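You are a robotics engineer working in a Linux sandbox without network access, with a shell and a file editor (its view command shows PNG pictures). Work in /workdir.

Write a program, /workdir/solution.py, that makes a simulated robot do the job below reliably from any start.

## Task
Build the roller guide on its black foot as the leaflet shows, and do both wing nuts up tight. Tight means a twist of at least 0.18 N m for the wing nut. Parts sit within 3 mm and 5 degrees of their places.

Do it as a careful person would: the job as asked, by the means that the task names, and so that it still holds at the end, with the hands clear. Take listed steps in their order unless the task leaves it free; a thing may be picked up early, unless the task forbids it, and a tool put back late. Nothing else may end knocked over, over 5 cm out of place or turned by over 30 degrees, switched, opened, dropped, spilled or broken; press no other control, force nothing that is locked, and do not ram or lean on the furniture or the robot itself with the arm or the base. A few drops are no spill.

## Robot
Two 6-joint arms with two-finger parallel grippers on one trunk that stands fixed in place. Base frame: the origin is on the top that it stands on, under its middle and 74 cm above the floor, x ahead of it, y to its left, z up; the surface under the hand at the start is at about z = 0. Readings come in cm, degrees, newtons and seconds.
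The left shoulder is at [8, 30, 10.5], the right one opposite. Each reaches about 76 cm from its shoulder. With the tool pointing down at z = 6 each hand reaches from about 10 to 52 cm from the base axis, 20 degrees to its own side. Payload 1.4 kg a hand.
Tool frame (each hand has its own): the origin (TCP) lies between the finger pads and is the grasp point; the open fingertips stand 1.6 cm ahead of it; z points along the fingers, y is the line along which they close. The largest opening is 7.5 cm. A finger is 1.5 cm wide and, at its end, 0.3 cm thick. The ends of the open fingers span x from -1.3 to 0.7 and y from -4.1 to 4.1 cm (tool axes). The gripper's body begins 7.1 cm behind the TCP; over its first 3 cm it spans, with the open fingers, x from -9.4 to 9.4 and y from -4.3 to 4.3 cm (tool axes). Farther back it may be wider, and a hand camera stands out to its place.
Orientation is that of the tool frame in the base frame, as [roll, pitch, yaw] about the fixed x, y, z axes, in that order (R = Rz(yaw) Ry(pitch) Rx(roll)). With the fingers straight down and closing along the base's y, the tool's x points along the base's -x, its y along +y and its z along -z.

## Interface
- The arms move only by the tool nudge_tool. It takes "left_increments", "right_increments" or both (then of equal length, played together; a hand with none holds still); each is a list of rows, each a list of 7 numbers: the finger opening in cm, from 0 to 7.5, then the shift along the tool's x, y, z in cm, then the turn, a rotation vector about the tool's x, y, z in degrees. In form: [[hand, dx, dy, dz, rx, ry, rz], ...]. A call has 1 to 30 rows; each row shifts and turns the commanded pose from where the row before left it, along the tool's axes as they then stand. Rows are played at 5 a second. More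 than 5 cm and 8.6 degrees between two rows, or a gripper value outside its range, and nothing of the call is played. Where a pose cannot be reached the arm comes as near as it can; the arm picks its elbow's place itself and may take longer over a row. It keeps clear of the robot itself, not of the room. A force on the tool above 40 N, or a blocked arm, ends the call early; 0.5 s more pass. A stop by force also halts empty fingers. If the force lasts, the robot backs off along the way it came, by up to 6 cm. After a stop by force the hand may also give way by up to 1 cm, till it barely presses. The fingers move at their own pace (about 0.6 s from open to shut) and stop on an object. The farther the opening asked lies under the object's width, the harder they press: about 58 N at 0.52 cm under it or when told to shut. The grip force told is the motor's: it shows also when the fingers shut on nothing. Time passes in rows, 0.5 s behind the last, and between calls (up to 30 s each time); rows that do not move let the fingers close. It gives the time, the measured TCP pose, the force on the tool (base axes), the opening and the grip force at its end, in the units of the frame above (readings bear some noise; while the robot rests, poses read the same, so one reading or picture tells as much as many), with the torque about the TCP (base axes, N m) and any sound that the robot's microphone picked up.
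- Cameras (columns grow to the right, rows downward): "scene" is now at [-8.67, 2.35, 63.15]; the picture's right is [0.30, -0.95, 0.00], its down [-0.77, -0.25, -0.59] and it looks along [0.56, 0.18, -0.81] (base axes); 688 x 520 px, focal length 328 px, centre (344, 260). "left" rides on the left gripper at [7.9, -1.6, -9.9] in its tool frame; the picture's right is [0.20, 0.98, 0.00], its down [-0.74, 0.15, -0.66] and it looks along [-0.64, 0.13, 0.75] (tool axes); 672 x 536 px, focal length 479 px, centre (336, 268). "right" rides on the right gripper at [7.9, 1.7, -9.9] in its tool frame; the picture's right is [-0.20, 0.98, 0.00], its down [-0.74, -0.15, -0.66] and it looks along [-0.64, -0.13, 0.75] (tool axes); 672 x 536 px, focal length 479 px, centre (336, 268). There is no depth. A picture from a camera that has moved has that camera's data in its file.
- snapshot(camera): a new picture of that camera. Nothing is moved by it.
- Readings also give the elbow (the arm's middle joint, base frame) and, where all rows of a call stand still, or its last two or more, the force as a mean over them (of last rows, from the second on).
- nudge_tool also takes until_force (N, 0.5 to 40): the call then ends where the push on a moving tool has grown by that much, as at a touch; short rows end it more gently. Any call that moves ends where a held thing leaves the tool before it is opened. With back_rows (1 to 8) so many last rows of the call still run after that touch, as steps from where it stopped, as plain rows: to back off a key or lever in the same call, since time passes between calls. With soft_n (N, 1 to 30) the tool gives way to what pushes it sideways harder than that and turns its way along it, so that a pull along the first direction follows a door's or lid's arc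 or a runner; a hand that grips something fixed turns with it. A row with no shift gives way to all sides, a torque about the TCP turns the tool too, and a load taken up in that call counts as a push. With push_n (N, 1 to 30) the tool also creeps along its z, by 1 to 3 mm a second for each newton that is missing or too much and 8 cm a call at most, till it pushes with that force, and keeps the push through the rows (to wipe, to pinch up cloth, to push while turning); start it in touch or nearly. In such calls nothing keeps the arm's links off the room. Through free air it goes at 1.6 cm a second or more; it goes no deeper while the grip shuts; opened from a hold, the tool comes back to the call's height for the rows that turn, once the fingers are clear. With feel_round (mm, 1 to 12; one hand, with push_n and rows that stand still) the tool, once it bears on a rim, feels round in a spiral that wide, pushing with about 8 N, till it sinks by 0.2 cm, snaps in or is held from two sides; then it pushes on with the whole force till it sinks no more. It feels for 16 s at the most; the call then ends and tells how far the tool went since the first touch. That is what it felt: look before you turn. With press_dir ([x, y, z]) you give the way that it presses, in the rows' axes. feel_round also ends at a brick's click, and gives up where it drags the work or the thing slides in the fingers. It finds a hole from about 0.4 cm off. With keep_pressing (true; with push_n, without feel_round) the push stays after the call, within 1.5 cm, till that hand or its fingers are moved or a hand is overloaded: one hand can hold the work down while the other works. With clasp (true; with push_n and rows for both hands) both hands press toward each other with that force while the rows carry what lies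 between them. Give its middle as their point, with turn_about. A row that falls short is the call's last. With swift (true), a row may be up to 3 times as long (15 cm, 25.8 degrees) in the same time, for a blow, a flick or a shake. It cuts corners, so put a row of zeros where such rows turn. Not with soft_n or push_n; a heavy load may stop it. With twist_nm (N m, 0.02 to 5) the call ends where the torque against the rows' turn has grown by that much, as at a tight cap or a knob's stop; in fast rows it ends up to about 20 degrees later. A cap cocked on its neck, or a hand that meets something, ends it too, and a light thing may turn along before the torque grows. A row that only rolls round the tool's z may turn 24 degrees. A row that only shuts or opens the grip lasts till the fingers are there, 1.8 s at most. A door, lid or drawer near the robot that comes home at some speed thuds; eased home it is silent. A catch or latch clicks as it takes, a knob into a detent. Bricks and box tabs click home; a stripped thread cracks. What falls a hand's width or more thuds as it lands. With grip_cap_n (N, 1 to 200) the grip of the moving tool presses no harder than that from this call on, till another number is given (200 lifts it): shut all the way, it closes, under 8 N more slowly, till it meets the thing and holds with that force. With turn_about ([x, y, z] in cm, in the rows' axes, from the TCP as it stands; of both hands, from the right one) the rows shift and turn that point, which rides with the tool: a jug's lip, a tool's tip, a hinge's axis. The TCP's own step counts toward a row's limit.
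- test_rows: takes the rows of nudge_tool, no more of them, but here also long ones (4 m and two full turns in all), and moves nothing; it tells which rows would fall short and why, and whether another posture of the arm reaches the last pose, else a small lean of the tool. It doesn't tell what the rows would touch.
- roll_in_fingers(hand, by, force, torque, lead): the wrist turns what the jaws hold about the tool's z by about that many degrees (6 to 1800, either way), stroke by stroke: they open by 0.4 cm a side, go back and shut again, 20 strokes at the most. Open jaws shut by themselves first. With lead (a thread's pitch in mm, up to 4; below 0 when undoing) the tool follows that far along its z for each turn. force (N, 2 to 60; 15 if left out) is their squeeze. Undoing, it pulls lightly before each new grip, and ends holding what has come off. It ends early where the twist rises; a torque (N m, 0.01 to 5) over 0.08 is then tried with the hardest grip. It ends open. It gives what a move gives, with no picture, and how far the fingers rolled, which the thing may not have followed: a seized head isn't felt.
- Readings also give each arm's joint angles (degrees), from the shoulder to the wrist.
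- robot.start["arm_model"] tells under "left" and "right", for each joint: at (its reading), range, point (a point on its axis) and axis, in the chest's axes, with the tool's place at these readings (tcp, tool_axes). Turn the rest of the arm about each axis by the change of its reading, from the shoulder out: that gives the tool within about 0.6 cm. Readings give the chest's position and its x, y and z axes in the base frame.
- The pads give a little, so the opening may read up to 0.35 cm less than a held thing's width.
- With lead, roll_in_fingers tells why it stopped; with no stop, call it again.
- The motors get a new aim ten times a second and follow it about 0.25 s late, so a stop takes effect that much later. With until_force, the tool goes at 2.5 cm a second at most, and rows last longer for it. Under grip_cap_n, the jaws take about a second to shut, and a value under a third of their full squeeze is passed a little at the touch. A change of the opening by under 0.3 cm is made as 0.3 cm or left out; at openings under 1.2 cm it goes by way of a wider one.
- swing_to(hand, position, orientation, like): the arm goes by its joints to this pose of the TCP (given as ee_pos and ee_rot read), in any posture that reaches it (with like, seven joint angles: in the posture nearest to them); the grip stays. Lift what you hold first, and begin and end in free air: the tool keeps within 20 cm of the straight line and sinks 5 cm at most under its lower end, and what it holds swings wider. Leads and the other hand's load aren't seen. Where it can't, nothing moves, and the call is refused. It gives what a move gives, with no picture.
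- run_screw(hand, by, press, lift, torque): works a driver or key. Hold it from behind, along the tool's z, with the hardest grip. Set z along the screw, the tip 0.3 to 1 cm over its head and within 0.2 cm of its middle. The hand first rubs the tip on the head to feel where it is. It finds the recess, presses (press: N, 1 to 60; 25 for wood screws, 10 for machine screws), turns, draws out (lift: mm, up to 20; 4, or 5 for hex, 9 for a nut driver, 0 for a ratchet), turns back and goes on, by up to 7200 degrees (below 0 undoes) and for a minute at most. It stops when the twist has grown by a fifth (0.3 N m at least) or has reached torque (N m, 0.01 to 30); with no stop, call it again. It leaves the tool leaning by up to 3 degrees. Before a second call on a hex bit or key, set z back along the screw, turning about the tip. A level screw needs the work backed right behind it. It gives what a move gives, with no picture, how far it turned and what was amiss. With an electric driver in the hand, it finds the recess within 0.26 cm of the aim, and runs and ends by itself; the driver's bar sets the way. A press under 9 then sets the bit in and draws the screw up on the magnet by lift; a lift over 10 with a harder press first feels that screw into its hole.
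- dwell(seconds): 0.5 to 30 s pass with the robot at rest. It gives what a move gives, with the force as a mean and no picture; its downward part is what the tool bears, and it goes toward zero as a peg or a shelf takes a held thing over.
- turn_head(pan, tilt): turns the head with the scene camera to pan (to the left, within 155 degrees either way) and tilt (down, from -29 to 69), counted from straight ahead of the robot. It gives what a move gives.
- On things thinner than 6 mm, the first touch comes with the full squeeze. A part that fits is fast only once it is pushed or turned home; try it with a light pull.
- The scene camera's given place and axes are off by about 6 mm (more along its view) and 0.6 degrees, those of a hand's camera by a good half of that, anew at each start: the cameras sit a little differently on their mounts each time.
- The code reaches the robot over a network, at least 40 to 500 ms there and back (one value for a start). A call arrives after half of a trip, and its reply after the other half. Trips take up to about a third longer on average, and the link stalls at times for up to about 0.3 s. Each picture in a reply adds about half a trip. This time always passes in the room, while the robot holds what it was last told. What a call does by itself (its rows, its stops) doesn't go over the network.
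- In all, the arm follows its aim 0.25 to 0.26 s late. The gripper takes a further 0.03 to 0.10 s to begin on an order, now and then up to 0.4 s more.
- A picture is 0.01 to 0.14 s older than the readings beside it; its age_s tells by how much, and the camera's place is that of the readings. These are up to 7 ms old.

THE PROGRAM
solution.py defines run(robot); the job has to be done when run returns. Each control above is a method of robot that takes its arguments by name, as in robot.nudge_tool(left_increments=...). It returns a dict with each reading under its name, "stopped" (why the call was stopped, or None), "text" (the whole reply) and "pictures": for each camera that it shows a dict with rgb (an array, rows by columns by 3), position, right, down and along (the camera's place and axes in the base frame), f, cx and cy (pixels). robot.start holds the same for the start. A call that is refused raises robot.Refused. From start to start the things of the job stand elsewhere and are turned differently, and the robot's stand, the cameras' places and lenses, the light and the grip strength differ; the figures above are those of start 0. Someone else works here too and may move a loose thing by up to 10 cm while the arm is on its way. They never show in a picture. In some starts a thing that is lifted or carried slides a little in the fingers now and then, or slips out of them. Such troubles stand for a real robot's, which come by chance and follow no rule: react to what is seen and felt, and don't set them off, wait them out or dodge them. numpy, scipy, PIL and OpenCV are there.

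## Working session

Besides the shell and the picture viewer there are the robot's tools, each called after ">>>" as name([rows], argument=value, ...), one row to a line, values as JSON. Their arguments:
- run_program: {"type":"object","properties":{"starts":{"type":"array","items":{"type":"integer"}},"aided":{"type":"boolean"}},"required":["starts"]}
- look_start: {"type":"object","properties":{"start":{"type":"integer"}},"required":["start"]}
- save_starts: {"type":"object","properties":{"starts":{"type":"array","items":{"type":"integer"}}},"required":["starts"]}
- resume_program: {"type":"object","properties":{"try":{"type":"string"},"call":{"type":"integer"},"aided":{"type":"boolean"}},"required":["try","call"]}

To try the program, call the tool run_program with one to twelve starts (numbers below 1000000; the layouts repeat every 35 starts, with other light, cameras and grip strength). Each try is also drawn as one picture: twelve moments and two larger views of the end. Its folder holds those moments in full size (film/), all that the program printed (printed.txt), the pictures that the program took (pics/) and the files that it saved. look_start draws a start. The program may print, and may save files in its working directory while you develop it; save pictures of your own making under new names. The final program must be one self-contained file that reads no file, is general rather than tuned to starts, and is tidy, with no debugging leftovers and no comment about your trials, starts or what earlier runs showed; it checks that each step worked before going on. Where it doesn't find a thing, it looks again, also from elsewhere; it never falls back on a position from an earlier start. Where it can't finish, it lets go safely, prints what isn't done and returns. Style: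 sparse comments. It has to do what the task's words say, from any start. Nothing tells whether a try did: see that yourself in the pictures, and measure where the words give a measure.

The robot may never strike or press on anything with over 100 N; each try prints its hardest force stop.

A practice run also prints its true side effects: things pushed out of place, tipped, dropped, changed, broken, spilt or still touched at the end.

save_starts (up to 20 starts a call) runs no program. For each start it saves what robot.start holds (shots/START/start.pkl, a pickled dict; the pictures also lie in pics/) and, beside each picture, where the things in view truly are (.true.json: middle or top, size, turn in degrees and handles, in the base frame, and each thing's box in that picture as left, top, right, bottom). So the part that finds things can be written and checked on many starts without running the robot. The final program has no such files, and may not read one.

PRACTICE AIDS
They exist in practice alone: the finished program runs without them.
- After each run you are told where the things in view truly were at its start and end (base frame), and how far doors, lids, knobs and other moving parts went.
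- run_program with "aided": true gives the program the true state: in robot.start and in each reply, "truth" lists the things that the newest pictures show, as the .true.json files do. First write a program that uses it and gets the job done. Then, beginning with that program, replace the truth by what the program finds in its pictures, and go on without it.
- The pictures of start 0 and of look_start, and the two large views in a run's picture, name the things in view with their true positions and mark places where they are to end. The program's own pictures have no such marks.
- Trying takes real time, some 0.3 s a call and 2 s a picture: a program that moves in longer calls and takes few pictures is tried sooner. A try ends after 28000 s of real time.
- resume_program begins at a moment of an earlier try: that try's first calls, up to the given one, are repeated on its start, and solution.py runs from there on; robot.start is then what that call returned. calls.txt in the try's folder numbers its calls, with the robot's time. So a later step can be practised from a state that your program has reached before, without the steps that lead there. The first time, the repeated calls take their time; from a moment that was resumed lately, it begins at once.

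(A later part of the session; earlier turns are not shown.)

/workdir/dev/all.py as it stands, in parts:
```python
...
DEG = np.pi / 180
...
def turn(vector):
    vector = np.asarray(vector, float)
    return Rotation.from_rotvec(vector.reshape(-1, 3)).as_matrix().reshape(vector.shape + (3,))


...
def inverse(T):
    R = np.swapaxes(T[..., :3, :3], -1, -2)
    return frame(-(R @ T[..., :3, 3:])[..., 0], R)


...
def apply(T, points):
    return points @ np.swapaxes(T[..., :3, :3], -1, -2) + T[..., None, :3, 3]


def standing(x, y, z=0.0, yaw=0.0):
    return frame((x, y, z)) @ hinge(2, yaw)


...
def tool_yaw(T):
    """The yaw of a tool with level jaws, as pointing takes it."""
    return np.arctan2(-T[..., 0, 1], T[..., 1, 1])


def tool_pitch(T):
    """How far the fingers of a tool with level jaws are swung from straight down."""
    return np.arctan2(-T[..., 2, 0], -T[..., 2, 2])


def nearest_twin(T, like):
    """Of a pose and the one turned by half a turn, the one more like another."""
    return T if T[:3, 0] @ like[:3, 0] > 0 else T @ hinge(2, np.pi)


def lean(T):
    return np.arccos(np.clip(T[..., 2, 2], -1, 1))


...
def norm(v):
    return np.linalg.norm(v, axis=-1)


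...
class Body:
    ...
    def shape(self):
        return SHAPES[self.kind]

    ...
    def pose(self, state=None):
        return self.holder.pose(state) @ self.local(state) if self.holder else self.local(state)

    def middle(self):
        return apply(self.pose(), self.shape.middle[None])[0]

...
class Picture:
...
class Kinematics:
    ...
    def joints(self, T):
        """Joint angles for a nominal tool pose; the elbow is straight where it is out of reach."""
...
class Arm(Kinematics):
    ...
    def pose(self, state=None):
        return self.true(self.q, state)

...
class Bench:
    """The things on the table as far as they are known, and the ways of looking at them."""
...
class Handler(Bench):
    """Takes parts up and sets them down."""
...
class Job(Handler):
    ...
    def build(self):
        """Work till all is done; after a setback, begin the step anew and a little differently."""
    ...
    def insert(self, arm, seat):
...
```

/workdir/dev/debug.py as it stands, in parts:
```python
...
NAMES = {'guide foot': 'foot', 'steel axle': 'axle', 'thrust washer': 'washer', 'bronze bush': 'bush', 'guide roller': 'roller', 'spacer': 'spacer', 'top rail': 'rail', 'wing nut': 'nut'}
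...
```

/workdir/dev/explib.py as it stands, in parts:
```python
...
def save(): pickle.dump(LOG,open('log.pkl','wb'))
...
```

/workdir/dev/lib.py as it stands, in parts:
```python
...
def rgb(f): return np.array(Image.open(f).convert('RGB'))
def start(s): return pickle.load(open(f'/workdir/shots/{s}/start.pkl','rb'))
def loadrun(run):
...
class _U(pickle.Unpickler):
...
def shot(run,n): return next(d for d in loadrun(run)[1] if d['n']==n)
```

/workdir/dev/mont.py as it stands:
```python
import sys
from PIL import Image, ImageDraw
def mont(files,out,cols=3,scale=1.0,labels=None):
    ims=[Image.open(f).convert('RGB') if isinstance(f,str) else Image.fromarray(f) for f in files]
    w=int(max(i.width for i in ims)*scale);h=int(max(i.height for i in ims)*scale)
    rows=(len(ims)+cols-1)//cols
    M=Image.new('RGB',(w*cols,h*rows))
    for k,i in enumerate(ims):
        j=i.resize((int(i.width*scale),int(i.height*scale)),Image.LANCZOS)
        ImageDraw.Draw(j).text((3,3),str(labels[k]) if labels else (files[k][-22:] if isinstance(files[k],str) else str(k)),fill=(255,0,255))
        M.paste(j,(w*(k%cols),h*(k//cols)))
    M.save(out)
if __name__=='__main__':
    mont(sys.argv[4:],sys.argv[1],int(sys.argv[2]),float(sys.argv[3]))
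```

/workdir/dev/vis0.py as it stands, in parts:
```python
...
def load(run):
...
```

```bash
cd /workdir/runs; sed -n 165,235p 022_start15/say.txt | cut -c1-170
```

```text
136  213    see foot 0.90/1147/2.9 [ 0.3  0.6 -0.   0.   0.  -0. ] 
136  213    see axle 0.72/124/0.2 [-0.  -0.1 -0.   0.   0.1  0. ] 
136  213    miss [-1.2 -1.1 74.2 -2.5 -1.1]
138  215    see washer 0.96/165/0.7 [-0.3  0.2 -0.4 -0.1  0.4  0. ] 
138  215    see foot 0.89/1178/1.9 [-0.1 -0.2  0.  -0.  -0.  -0. ] 
138  215    see axle 0.69/72/0.1 [ 0.  0. -0.  0. -0. -0.] 
138  215    miss [ 0.   1.1 60.8  0.1  0.3]
139  217 aim 0.06 1
140  219 sunk [ 1.2 -0.2 54.6 -1.5  0.8] [-0.6 -0.9  3.7]
142  221    see washer 0.95/165/0.4 [-0.1  0.1 -0.1 -0.   0.1  0. ] 
142  221    see foot 0.87/1208/3.7 [-0.1 -0.6 -0.   0.   0.   0.1] 
142  221    see axle 0.12/58/0.2 [0. 0. 0. 0. 0. 0.] 
142  221    miss [-1.3  2.5 54.8  1.  -0.7]
145  224    see washer 0.97/165/0.4 [-0.1  0.1 -0.1 -0.   0.2  0. ] 
145  224    see foot 0.87/1193/0.9 [-0.  -0.1  0.  -0.   0.   0. ] 
145  224    see axle 0.72/76/0.3 [ 0.  0. -0.  0.  0.  0.] 
145  224    miss [-0.1  0.6 61.1  0.2  0.1]
145  224 aim 0.05 0
146  227 sunk [ 1.4  1.  54.2 -1.6  0.4] [-2.   0.   4.3]
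148  229    see washer 0.96/165/0.2 [-0.  0. -0. -0.  0.  0.] 
148  229    see foot 0.89/1223/0.6 [-0.   0.1  0.   0.   0.  -0. ] 
148  229    see axle 0.38/58/0.3 [0. 0. 0. 0. 0. 0.] 
148  229    miss [-1.5  1.4 54.5  1.2 -0.5]
151  232    see washer 0.97/165/0.2 [-0.  0. -0. -0.  0.  0.] 
151  232    see foot 0.89/1146/1.3 [ 0.1  0.2 -0.   0.   0.  -0. ] 
151  232    see axle 0.67/96/0.5 [-0.  -0.   0.  -0.  -0.1 -0. ] 
151  232    miss [-1.2  0.  64.9  0.1 -0.1]
152  234 aim 0.04 1
153  237 sunk [-1.2 -0.  54.3 -2.   0.6] [-1.6 -0.1  3.3]
155  238    see washer 0.96/165/0.3 [-0.   0.  -0.   0.1  0.  -0. ] 
155  238    see foot 0.88/1256/3.1 [ 0.1  0.5 -0.   0.   0.  -0.1] 
155  238    see axle 0.30/68/0.1 [0. 0. 0. 0. 0. 0.] 
155  238    miss [-3.9  1.3 54.3  1.5 -0.6]
158  242    see washer 0.98/165/0.2 [-0.   0.  -0.1  0.1  0.  -0. ] 
158  242    see foot 0.87/1292/1.3 [ 0.1 -0.2 -0.  -0.  -0.   0. ] 
158  242    see axle 0.76/61/0.2 [-0. -0.  0. -0.  0.  0.] 
158  242    miss [ 2.2 -1.4 60.7 -0.6  0.3]
159  244 aim 0.00 1
160  246 sunk [ 2.9 -0.1 54.  -2.3  0.3] [-3.2  0.1  3.8]
162  248    see washer 0.96/165/0.2 [-0.  0. -0.  0. -0. -0.] 
162  248    see foot 0.87/1275/0.8 [-0. -0.  0. -0.  0. -0.] 
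162  248    see axle 0.50/48/0.2 [-0. -0.  0. -0.  0.  0.] 
162  248    miss [ 0.1  0.8 54.4  0.7 -0.6]
165  251    see washer 0.97/165/0.2 [-0.  0. -0.  0.  0.  0.] 
165  251    see foot 0.88/1246/2.0 [ 0.1  0.4 -0.   0.   0.  -0. ] 
165  251    see axle 0.61/80/0.6 [ 0. -0.  0.  0. -0. -0.] 
165  251    miss [-1.  -0.2 61.3  0.2  0.1]
167  255 aim 0.03 2
168  258 sunk [-0.4 -1.4 54.1 -1.6  0.5] [-0.5 -0.4  5.9]
170  259    see washer 0.97/165/0.1 [-0.  0. -0.  0.  0.  0.] 
170  259    see foot 0.90/1226/0.3 [ 0. -0. -0.  0.  0.  0.] 
170  259    see axle 0.20/66/0.2 [0. 0. 0. 0. 0. 0.] 
170  259    miss [-2.7  1.2 54.4  0.8 -0.4]
173  263    see washer 0.97/165/0.1 [-0.  0. -0.  0.  0.  0.] 
173  263    see foot 0.88/1190/1.5 [-0.1 -0.3  0.  -0.  -0.  -0. ] 
173  263    see axle 0.58/80/0.2 [ 0. -0. -0.  0.  0. -0.] 
173  263    miss [-0.3 -0.1 60.7  0.1  0. ]
174  265 aim 0.02 1
175  267 sunk [ 1.2  1.2 54.3 -1.5 -0. ] [-2.8  0.1  2. ]
177  269    see washer 0.97/165/0.1 [-0.  0. -0.  0.  0.  0.] 
177  269    see foot 0.86/1231/2.6 [-0.2 -0.4  0.  -0.   0.   0. ] 
177  269    see axle 0.38/52/0.3 [0. 0. 0. 0. 0. 0.] 
177  269    miss [-1.5  2.1 54.4  0.8 -0.7]
178  271 SETBACK the washer did not go on
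181  274    see washer 0.94/165/0.1 [-0.  0. -0.  0.  0. -0.] 
181  274    see foot 0.89/1103/2.9 [ 0.   0.6  0.  -0.   0.  -0. ] 
181  274    see axle 0.78/118/0.5 [-0.1  0.   0.   0.1 -0.3 -0. ] 
181  274    miss [ 0.4 -0.5 74.9 -0.3 -0. ]
183  276    see washer 0.95/165/0.1 [-0.  0. -0.  0. -0. -0.] 
183  276    see foot 0.88/1176/1.0 [ 0.2 -0.  -0.   0.   0.   0. ] 
183  276    see axle 0.67/75/0.1 [-0.   0.  -0.   0.   0.1 -0. ] 
```

```bash
cd /workdir/dev; cat > t30.py <<'E'
from lib import *
run=sys.argv[1]; ns=list(map(int,sys.argv[3:])); kinds=sys.argv[2].split(',')
L,P=loadrun(run)
for d in L:
    if d['n'] in ns and d.get('truth'):
        T=d['truth']; f=[t for t in T if t['name']=='guide foot']
        F=standing(*f[0]['centre'][:2],0,f[0]['yaw']*DEG) if f else np.eye(4)
        print(d['n'],d['call'],'foot',f[0]['centre'] if f else None, f[0]['yaw'] if f else None)
        for t in T:
            if NAMES.get(t['name']) in kinds:
                p=apply(inverse(F),np.array([t['centre']]))[0]
                if norm(p)<14: print('   ',t['name'],p.round(2),t['tilt'],t['yaw'])
E
python t30.py ../runs/022_start0 washer,axle 136 141 147 154 161; python t30.py ../runs/022_start15 washer,axle 138 142 148 155
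python - <<'E'
import sys; sys.path.insert(0,'/workdir/dev')
from lib import *
fs=[shot('/workdir/runs/022_start0',n)['file'] for n in (136,147,154)]+[shot('/workdir/runs/022_start15',n)['file'] for n in (138,142,155)]
ims=[cv2.resize(rgb(f)[250:500,200:450],None,fx=2,fy=2,interpolation=cv2.INTER_CUBIC) for f in fs]
Image.fromarray(np.vstack([np.hstack(ims[:3]),np.hstack(ims[3:])])).save('/workdir/v.png')
E
```

```text
136 snapshot foot [40.3, 23.3, 3.4] -135.0
    steel axle [ 3.61 -0.07  3.1 ] 0 -180.0
    steel axle [-3.61 -0.07  3.1 ] 0 -133.0
    thrust washer [ 0.42 -0.28  6.5 ] 4 -105.0
    steel axle [0.  0.  3.1] 0 -150.0
    thrust washer [-3.68  0.    1.8 ] 0 -60.0
141 snapshot foot [40.3, 23.3, 3.4] -135.0
    steel axle [ 3.61 -0.07  3.1 ] 0 -180.0
    steel axle [-3.61 -0.07  3.1 ] 0 -133.0
    thrust washer [ 0.42 -0.14  6.3 ] 5 -105.0
    steel axle [0.  0.  3.1] 0 -150.0
    thrust washer [-3.68  0.    1.8 ] 0 -60.0
147 snapshot foot [40.3, 23.3, 3.4] -135.0
    steel axle [ 3.61 -0.07  3.1 ] 0 -180.0
    steel axle [-3.61 -0.07  3.1 ] 0 -133.0
    thrust washer [0.14 0.14 5.9 ] 6 -105.0
    steel axle [-0.14  0.14  3.1 ] 4 -150.0
    thrust washer [-3.68  0.    1.8 ] 0 -60.0
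154 snapshot foot [40.3, 23.3, 3.4] -135.0
    steel axle [ 3.61 -0.07  3.1 ] 0 -180.0
    steel axle [-3.61 -0.07  3.1 ] 0 -133.0
    thrust washer [0.07 0.21 5.9 ] 6 -105.0
    steel axle [-0.14  0.14  3.1 ] 4 -150.0
    thrust washer [-3.68  0.    1.8 ] 0 -60.0
161 snapshot foot [40.3, 23.3, 3.4] -135.0
    steel axle [ 3.61 -0.07  3.1 ] 0 -180.0
    steel axle [-3.61 -0.07  3.1 ] 0 -133.0
    thrust washer [0.35 0.07 5.9 ] 5 -105.0
    steel axle [-0.14  0.14  3.1 ] 4 -150.0
    thrust washer [-3.68  0.    1.8 ] 0 -60.0
138 snapshot foot [35.4, 27.8, 3.4] -163.0
    steel axle [3.67 0.03 3.1 ] 0 -118.0
    thrust washer [4.01 0.13 6.5 ] 4 -118.0
    steel axle [-0.   0.   3.1] 0 -163.0
    thrust washer [-0.   0.   1.8] 0 -117.0
    steel axle [-3.54  0.04  3.1 ] 0 -103.0
    thrust washer [-3.54  0.04  1.8 ] 0 -103.0
142 snapshot foot [35.4, 27.8, 3.4] -163.0
    steel axle [3.57 0.06 3.1 ] 3 -118.0
    thrust washer [3.95 0.26 5.9 ] 5 -118.0
    steel axle [-0.   0.   3.1] 0 -163.0
    steel axle [-3.54  0.04  3.1 ] 0 -103.0
    thrust washer [-3.54  0.04  1.8 ] 0 -103.0
148 snapshot foot [35.4, 27.8, 3.4] -163.0
    steel axle [3.57 0.06 3.1 ] 3 -118.0
    thrust washer [3.92 0.16 5.9 ] 5 -118.0
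    steel axle [-0.   0.   3.1] 0 -163.0
    steel axle [-3.54  0.04  3.1 ] 0 -103.0
    thrust washer [-3.54  0.04  1.8 ] 0 -103.0
155 snapshot foot [35.4, 27.8, 3.4] -163.0
    steel axle [3.57 0.06 3.1 ] 3 -118.0
    thrust washer [3.7  0.12 5.9 ] 5 -118.0
    steel axle [-0.   0.   3.1] 0 -163.0
    steel axle [-3.54  0.04  3.1 ] 0 -103.0
    thrust washer [-3.54  0.04  1.8 ] 0 -103.0
```

View /workdir/v.png

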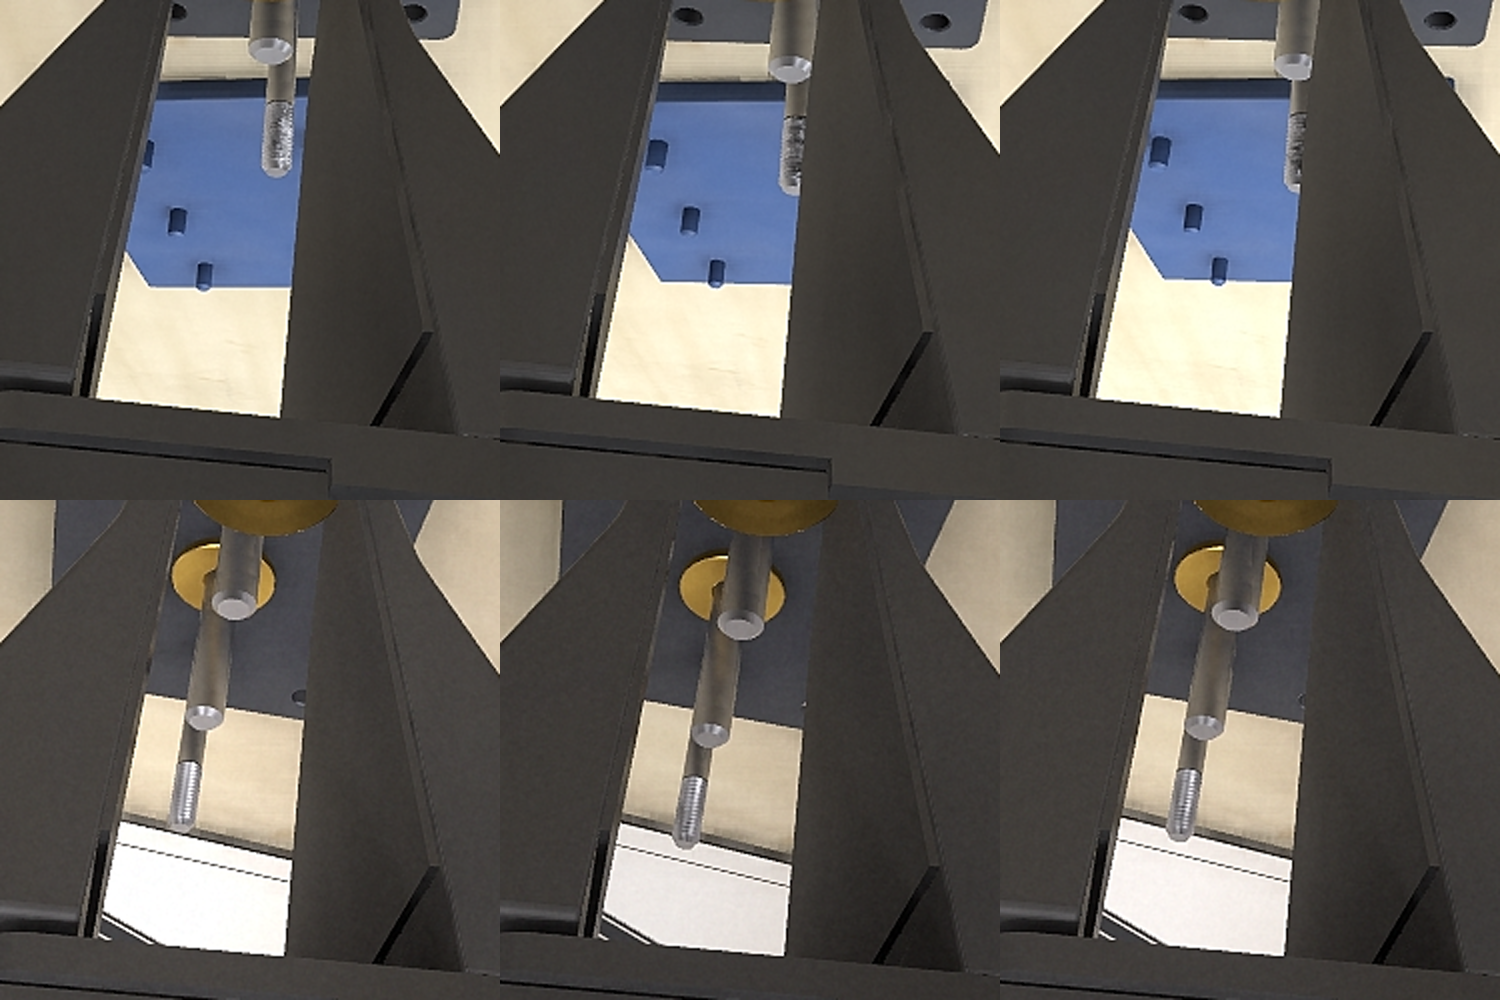

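```bash
cd /workdir/dev; python - <<'E'
import sys; sys.path.insert(0,'/workdir/dev')
from lib import *
fs=[shot('/workdir/runs/022_start0',n)['file'] for n in (108,132,136)]+[shot('/workdir/runs/022_start15',n)['file'] for n in (134,138,155)]
ims=[cv2.resize(rgb(f)[150:290,290:430],None,fx=3.5,fy=3.5,interpolation=cv2.INTER_CUBIC) for f in fs]
Image.fromarray(np.vstack([np.hstack(ims[:3]),np.hstack(ims[3:])])).save('/workdir/v.png')
E
sed -n 155,166p ../runs/022_start15/say.txt
```

```text
127  199 plan washer [27.692 51.964  1.877] left cost 1.3 tilt 0 goal [32.455 26.097  4.419]
129  203    see board 0.89/900/2.1 [ 0.1 -0.3 -0.   0.   0.   0.1] 
129  203    see washer 0.93/199/1.7 [-0.3  0.2 -0.1 -0.  -0.  -0. ] 
129  203 replan left cost 1.3 tilt nan goal [32.433 26.101  4.42 ]
131  206    see washer 0.83/241/4.6 [ 0.1  0.1  0.  -0.  -0.1 -0. ] 
131  206 at grasp [ 1.013 -0.085  0.783]
132  207 shut 2.21 [-0.07  0.08  1.57]
134  209    see washer 0.92/179/2.4 [-0.3 -0.4 -0.2 -4.3  1.7  0. ] 
134  209 in hand [-1.394  0.695  0.828 -4.328  1.611  0.099]
136  213    see washer 0.95/171/0.7 [-0.6  0.2 -0.4 -0.8 -2.5 -0.1] DRIFT 0.12
136  213    see foot 0.90/1147/2.9 [ 0.3  0.6 -0.   0.   0.  -0. ] 
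136  213    see axle 0.72/124/0.2 [-0.  -0.1 -0.   0.   0.1  0. ] 
```

View /workdir/v.png

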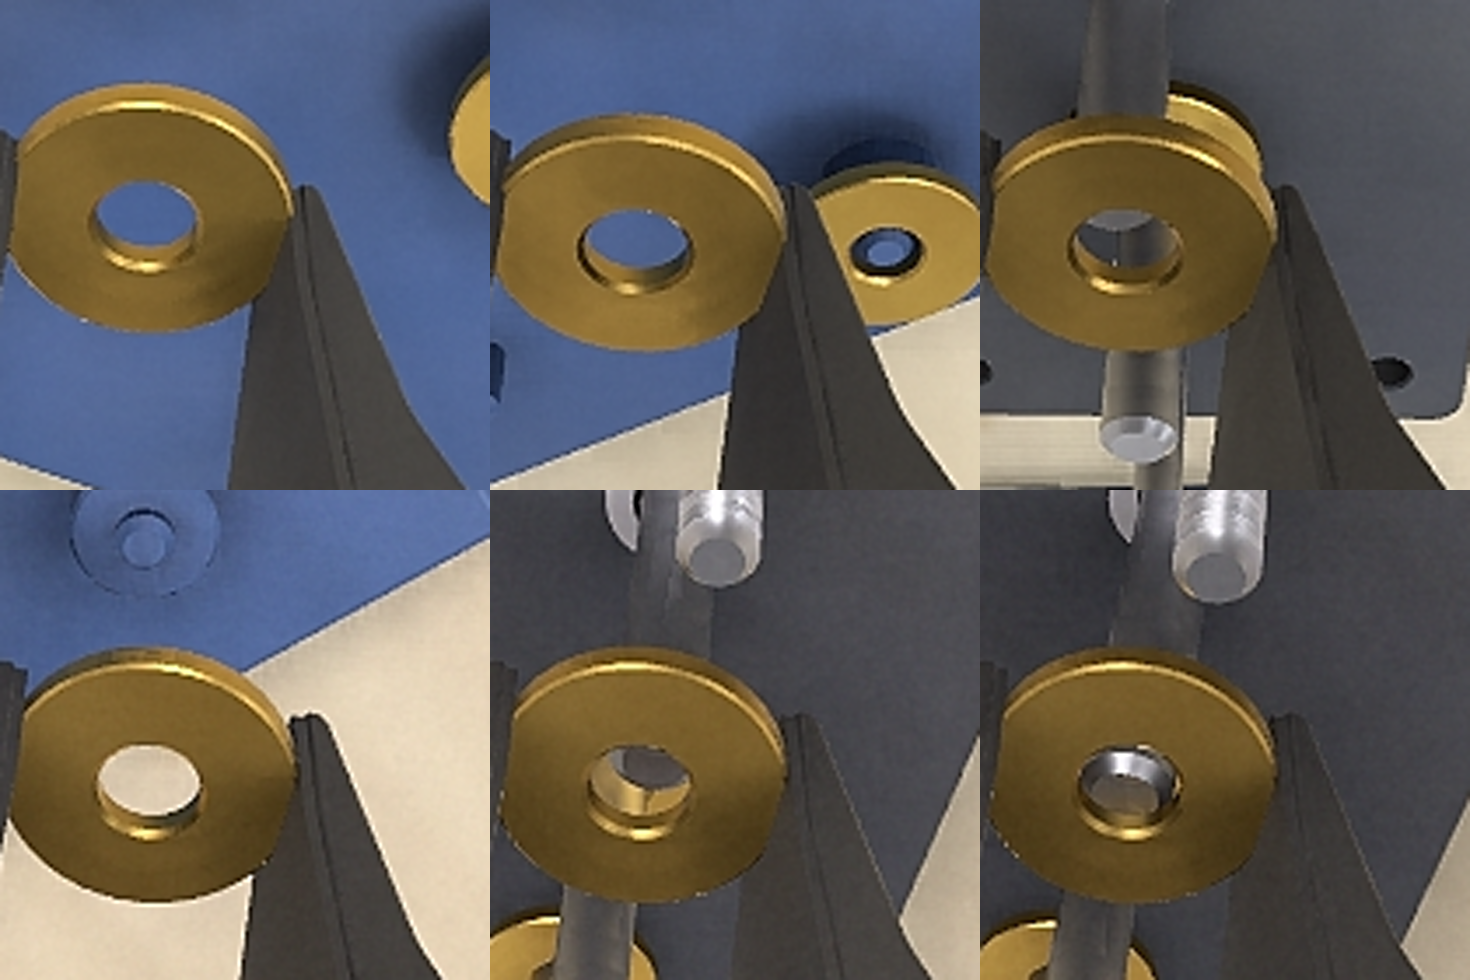

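```bash
cd /workdir/dev; cp -r src src_v3; cat > replay.py <<'E'
"""Replays a run's logged replies through the code that made it."""
import glob,sys,pickle,os
src=os.environ.get('SRC','/workdir/dev/src')
from lib import *
exec(compile(''.join(open(f).read() for f in sorted(glob.glob(src+'/*.py'))),src+'/all','exec'))
exec(open('/workdir/dev/debug.py').read())
for _k, _v in list(globals().items()):
    if isinstance(_v, type): setattr(sys.modules['job'], _k, _v)
class End(Exception):pass
class Replay:
    class Refused(Exception):pass
    def __init__(s,run,stop=10**9):
        s.L,P=loadrun(run); s.start=s.L[0]; s.n=0; s.files={p['n']:p['file'] for p in P}; s.truth=s.start.get('truth'); s.stop=stop; s.time=0
    def __getattr__(s,name):
        if name.startswith('__'): raise AttributeError
        def call(**kw):
            if s.n+1>=min(len(s.L),s.stop+1): raise End
            s.n+=1; d=s.L[s.n]
            if d['call']!=name: print('DIVERGED',s.n,name,d['call']); raise End
            if 'refused' in d: raise s.Refused(d['refused'])
            if d.get('truth'): s.truth=d['truth']
            return dict(d,pictures={c:dict(p,rgb=rgb(s.files[s.n])) for c,p in d['pictures'].items()})
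        return call
class P_(pickle.Pickler):
    def persistent_id(s,o): return 'robot' if isinstance(o,Replay) else None
def dumps(o):
    import io; b=io.BytesIO(); P_(b).dump(o); return b.getvalue()
def loads(b):
    import io,lib; return lib._U(io.BytesIO(b)).load()
E
cat > t31.py <<'E'
from replay import *
import replay
run=sys.argv[1]
R=Replay(run); replay.PROXY=R; replay.say=lambda *a:None
out=[]
_lift=Handler.lift; _look=Bench.look
def lift(self,part,transfer):
    out.append(dict(state=dumps((self,part,transfer)),n=R.n,kind=part.kind,looks=[]))
    _lift(self,part,transfer)
def look(self,arm):
    v=_look(self,arm)
    if arm.load and out: out[-1]['looks'].append(dict(n=R.n,file=R.files[R.n],data=R.L[R.n]['pictures'][arm.name],opening=arm.opening,truth=R.truth,caller=sys._getframe(1).f_code.co_name,state=dumps((self,arm))))
    return v
Handler.lift=lift; Bench.look=look
j=Job(R)
try: j.build()
except (End,Setback) as e: print(run,'end',R.n,len(R.L),e)
pickle.dump(out,open('/tmp/ins_'+run.split('/')[-1]+'.pkl','wb'))
E
export OMP_NUM_THREADS=1 OPENBLAS_NUM_THREADS=1; time (ls -d ../runs/022_* | xargs -P2 -n1 python t31.py 2>&1 | grep -v -i warn | tail -30); ls -la /tmp/ins_*
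```

```text
../runs/022_start0 end 269 270 no room to set the washer down
../runs/022_start15 end 278 279 no room to set the washer down
../runs/022_start10 end 569 573 the right arm was stopped: right hand out of reach, approached as far as the arm can
../runs/022_start17 end 648 654 the left arm was stopped: left hand out of reach, approached as far as the arm can
../runs/022_start21 end 230 236 the left arm was stopped: left hand out of reach, approached as far as the arm can
../runs/022_start3 end 443 444 no room to set the nut down
../runs/022_start32 end 287 288 no bush was seen
../runs/022_start33 end 234 235 no room to set the bush down
../runs/022_start4 end 417 418 no rail was seen
-rw-r--r-- 1 agent agent 32860834 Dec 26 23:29 /tmp/ins_022_start0.pkl
-rw-r--r-- 1 agent agent 46013255 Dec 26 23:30 /tmp/ins_022_start10.pkl
-rw-r--r-- 1 agent agent 34380652 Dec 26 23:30 /tmp/ins_022_start15.pkl
-rw-r--r-- 1 agent agent 41958130 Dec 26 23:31 /tmp/ins_022_start17.pkl
-rw-r--r-- 1 agent agent 58154213 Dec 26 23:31 /tmp/ins_022_start2.pkl
-rw-r--r-- 1 agent agent 24761102 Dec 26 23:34 /tmp/ins_022_start21.pkl
-rw-r--r-- 1 agent agent 58280641 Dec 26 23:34 /tmp/ins_022_start28.pkl
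-rw-r--r-- 1 agent agent 45253030 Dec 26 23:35 /tmp/ins_022_start3.pkl
-rw-r--r-- 1 agent agent 23445968 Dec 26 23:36 /tmp/ins_022_start32.pkl
-rw-r--r-- 1 agent agent 23754286 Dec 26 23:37 /tmp/ins_022_start33.pkl
-rw-r--r-- 1 agent agent 41964888 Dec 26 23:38 /tmp/ins_022_start4.pkl
-rw-r--r-- 1 agent agent 44499432 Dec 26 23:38 /tmp/ins_022_start9.pkl
real	9m37.422s
user	17m17.933s
sys	0m21.076s
```

```bash
cd /workdir/dev; cat > t32.py <<'E'
from replay import *
import replay
replay.say=lambda *a:None
def err(job,arm,part,truth):
    f=[t for t in truth if t['name']=='guide foot']
    if not f: return
    F=nearest_twin(standing(*f[0]['centre'][:2],0,f[0]['yaw']*DEG),job.foot.pose())
    P=inverse(job.foot.pose())@part.pose(); e=apply(P,part.shape.middle[None])[0]
    c=[(norm(apply(inverse(F),np.array([t['centre']]))[0]-e),apply(inverse(F),np.array([t['centre']]))[0],t['tilt']) for t in truth if NAMES.get(t['name'])==part.kind]
    if not c: return
    d,p,tilt=min(c,key=lambda x:x[0])
    yaw=tool_yaw(inverse(job.foot.pose())@arm.pose())
    return np.r_[10*(e-p)@turn(yaw*Z),tilt,lean(P)/DEG]
if __name__=='__main__':
  rows={}
  for f in sorted(glob.glob('/tmp/ins_*.pkl')):
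    for rec in pickle.load(open(f,'rb')):
        ls=rec['looks']
        if len(ls)<4 or ls[2]['caller']!='check': continue
        job,arm=loads(ls[3]['state']); part=arm.load
        arm.q=arm.joints(Picture(dict(ls[2]['data'],rgb=rgb(ls[2]['file']))).pose@inverse(arm.nominal_mount))
        e=err(job,arm,part,ls[2]['truth'])
        if e is not None:
            rows.setdefault(rec['kind'],[]).append(e); print(f[12:-4],rec['n'],rec['kind'],len(ls),'pitch %.0f'%(tool_pitch(arm.pose())/DEG),e.round(1)) if norm(e[:2])>1.3 or len(ls)>5 else 0
  for k,v in rows.items(): print(k,len(v),np.mean(v,0).round(2),np.std(v,0).round(2))
E
python t32.py
```

```text
_start0 60 axle 4 pitch 39 [ 1.7  0.4 -1.2  2.   0.9]
_start0 130 washer 35 pitch 14 [ 3.7 -0.3 -1.6  4.   0.2]
_start10 53 axle 8 pitch 15 [ 1.8  0.8 -1.5  0.   0.8]
_start10 102 axle 6 pitch 21 [ 3.1  0.3 -1.6  2.   0.5]
_start10 133 washer 6 pitch 5 [ 1.9  0.2 -1.6  5.   0.4]
_start10 239 bush 4 pitch 11 [ 2.6  0.8 -1.3  2.   0.7]
_start10 316 spacer 4 pitch 22 [ 1.2  0.9 -1.   4.   0.6]
_start10 334 spacer 5 pitch 22 [ 1.3  1.2 -1.4  4.   0.6]
_start15 104 washer 6 pitch 5 [ 3.   0.  -1.2  5.   0.1]
_start15 132 washer 40 pitch 4 [ 4.1  0.4 -2.6  4.   0.3]
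_start17 112 washer 4 pitch -3 [1.2 0.5 0.5 2.  5.7]
_start17 193 bush 4 pitch 23 [ 1.9  0.6 -0.5  3.   0.3]
_start17 271 spacer 4 pitch -0 [ 1.4  0.  -0.3  1.   0.3]
_start17 331 rail 4 pitch 20 [-2.7 -0.6  1.7  1.   0.7]
_start2 29 axle 7 pitch 4 [-1.  -0.3 -0.1  1.   0.4]
_start2 89 axle 11 pitch 9 [-0.5 -0.  -0.4  1.   0.5]
_start2 142 washer 21 pitch 4 [ 3.4  0.9 -2.4  4.   0.3]
_start2 406 spacer 6 pitch 21 [ 1.  -0.1 -0.3  1.   0.1]
_start21 25 axle 9 pitch 9 [-0.3  0.3 -0.4  1.   0.3]
_start28 33 axle 6 pitch 39 [ 1.4 -0.1 -1.1  1.   0.6]
_start28 62 axle 4 pitch 45 [ 2.4 -0.3 -1.   0.   0.6]
_start28 85 axle 5 pitch 47 [ 1.6  0.1 -0.   1.   3.1]
_start28 158 washer 4 pitch 13 [-1.1 -0.8  0.4  2.   0.2]
_start28 176 bush 4 pitch 20 [ 1.4 -0.2  0.1  0.   0.6]
_start28 317 spacer 13 pitch 21 [ 0.4  0.8 -1.   4.   0.4]
_start28 437 rail 4 pitch 14 [-1.4  0.1  1.4  0.   1.1]
_start3 337 spacer 13 pitch 15 [ 1.6 -0.4  0.5  0.   0.7]
_start32 29 axle 4 pitch 40 [ 3.1  0.6 -1.5  1.   0.2]
_start32 100 axle 4 pitch 40 [ 2.4  0.2 -0.9  1.   0.4]
_start32 232 bush 6 pitch 29 [ 2.9  0.3 -1.3  1.   0. ]
_start33 29 axle 5 pitch 44 [ 1.8  0.6 -1.2  1.   0.4]
_start33 65 axle 4 pitch 44 [ 1.6  0.5 -1.2  0.   0.7]
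_start33 212 bush 5 pitch -52 [-7.4  0.5 -6.4 87.   0.7]
_start4 122 washer 5 pitch -3 [ 1.3  0.1 -1.8  3.   0.3]
_start4 250 roller 13 pitch 40 [ 1.5 -0.3  1.   1.   1.6]
_start9 94 washer 4 pitch 6 [ 1.6 -0.2 -0.7  2.   0.5]
_start9 347 rail 6 pitch 0 [-0.5  0.3 -0.1  0.   0.2]
axle 36 [ 0.6   0.13 -0.46  0.94  0.57] [1.12 0.33 0.61 0.4  0.59]
washer 35 [ 0.49  0.17 -0.63  2.49  0.52] [1.36 0.44 0.96 0.97 0.91]
bush 28 [ 0.17  0.27 -0.48  3.93  0.37] [ 1.68  0.42  1.34 16.    0.26]
roller 21 [ 0.1   0.18 -0.27  0.86  0.47] [0.6  0.38 0.54 0.35 0.37]
spacer 14 [ 0.72  0.21 -0.38  1.5   0.39] [0.53 0.53 0.57 1.35 0.25]
rail 6 [-0.86 -0.26  0.74  0.83  0.65] [0.94 0.35 0.81 0.69 0.3 ]
```

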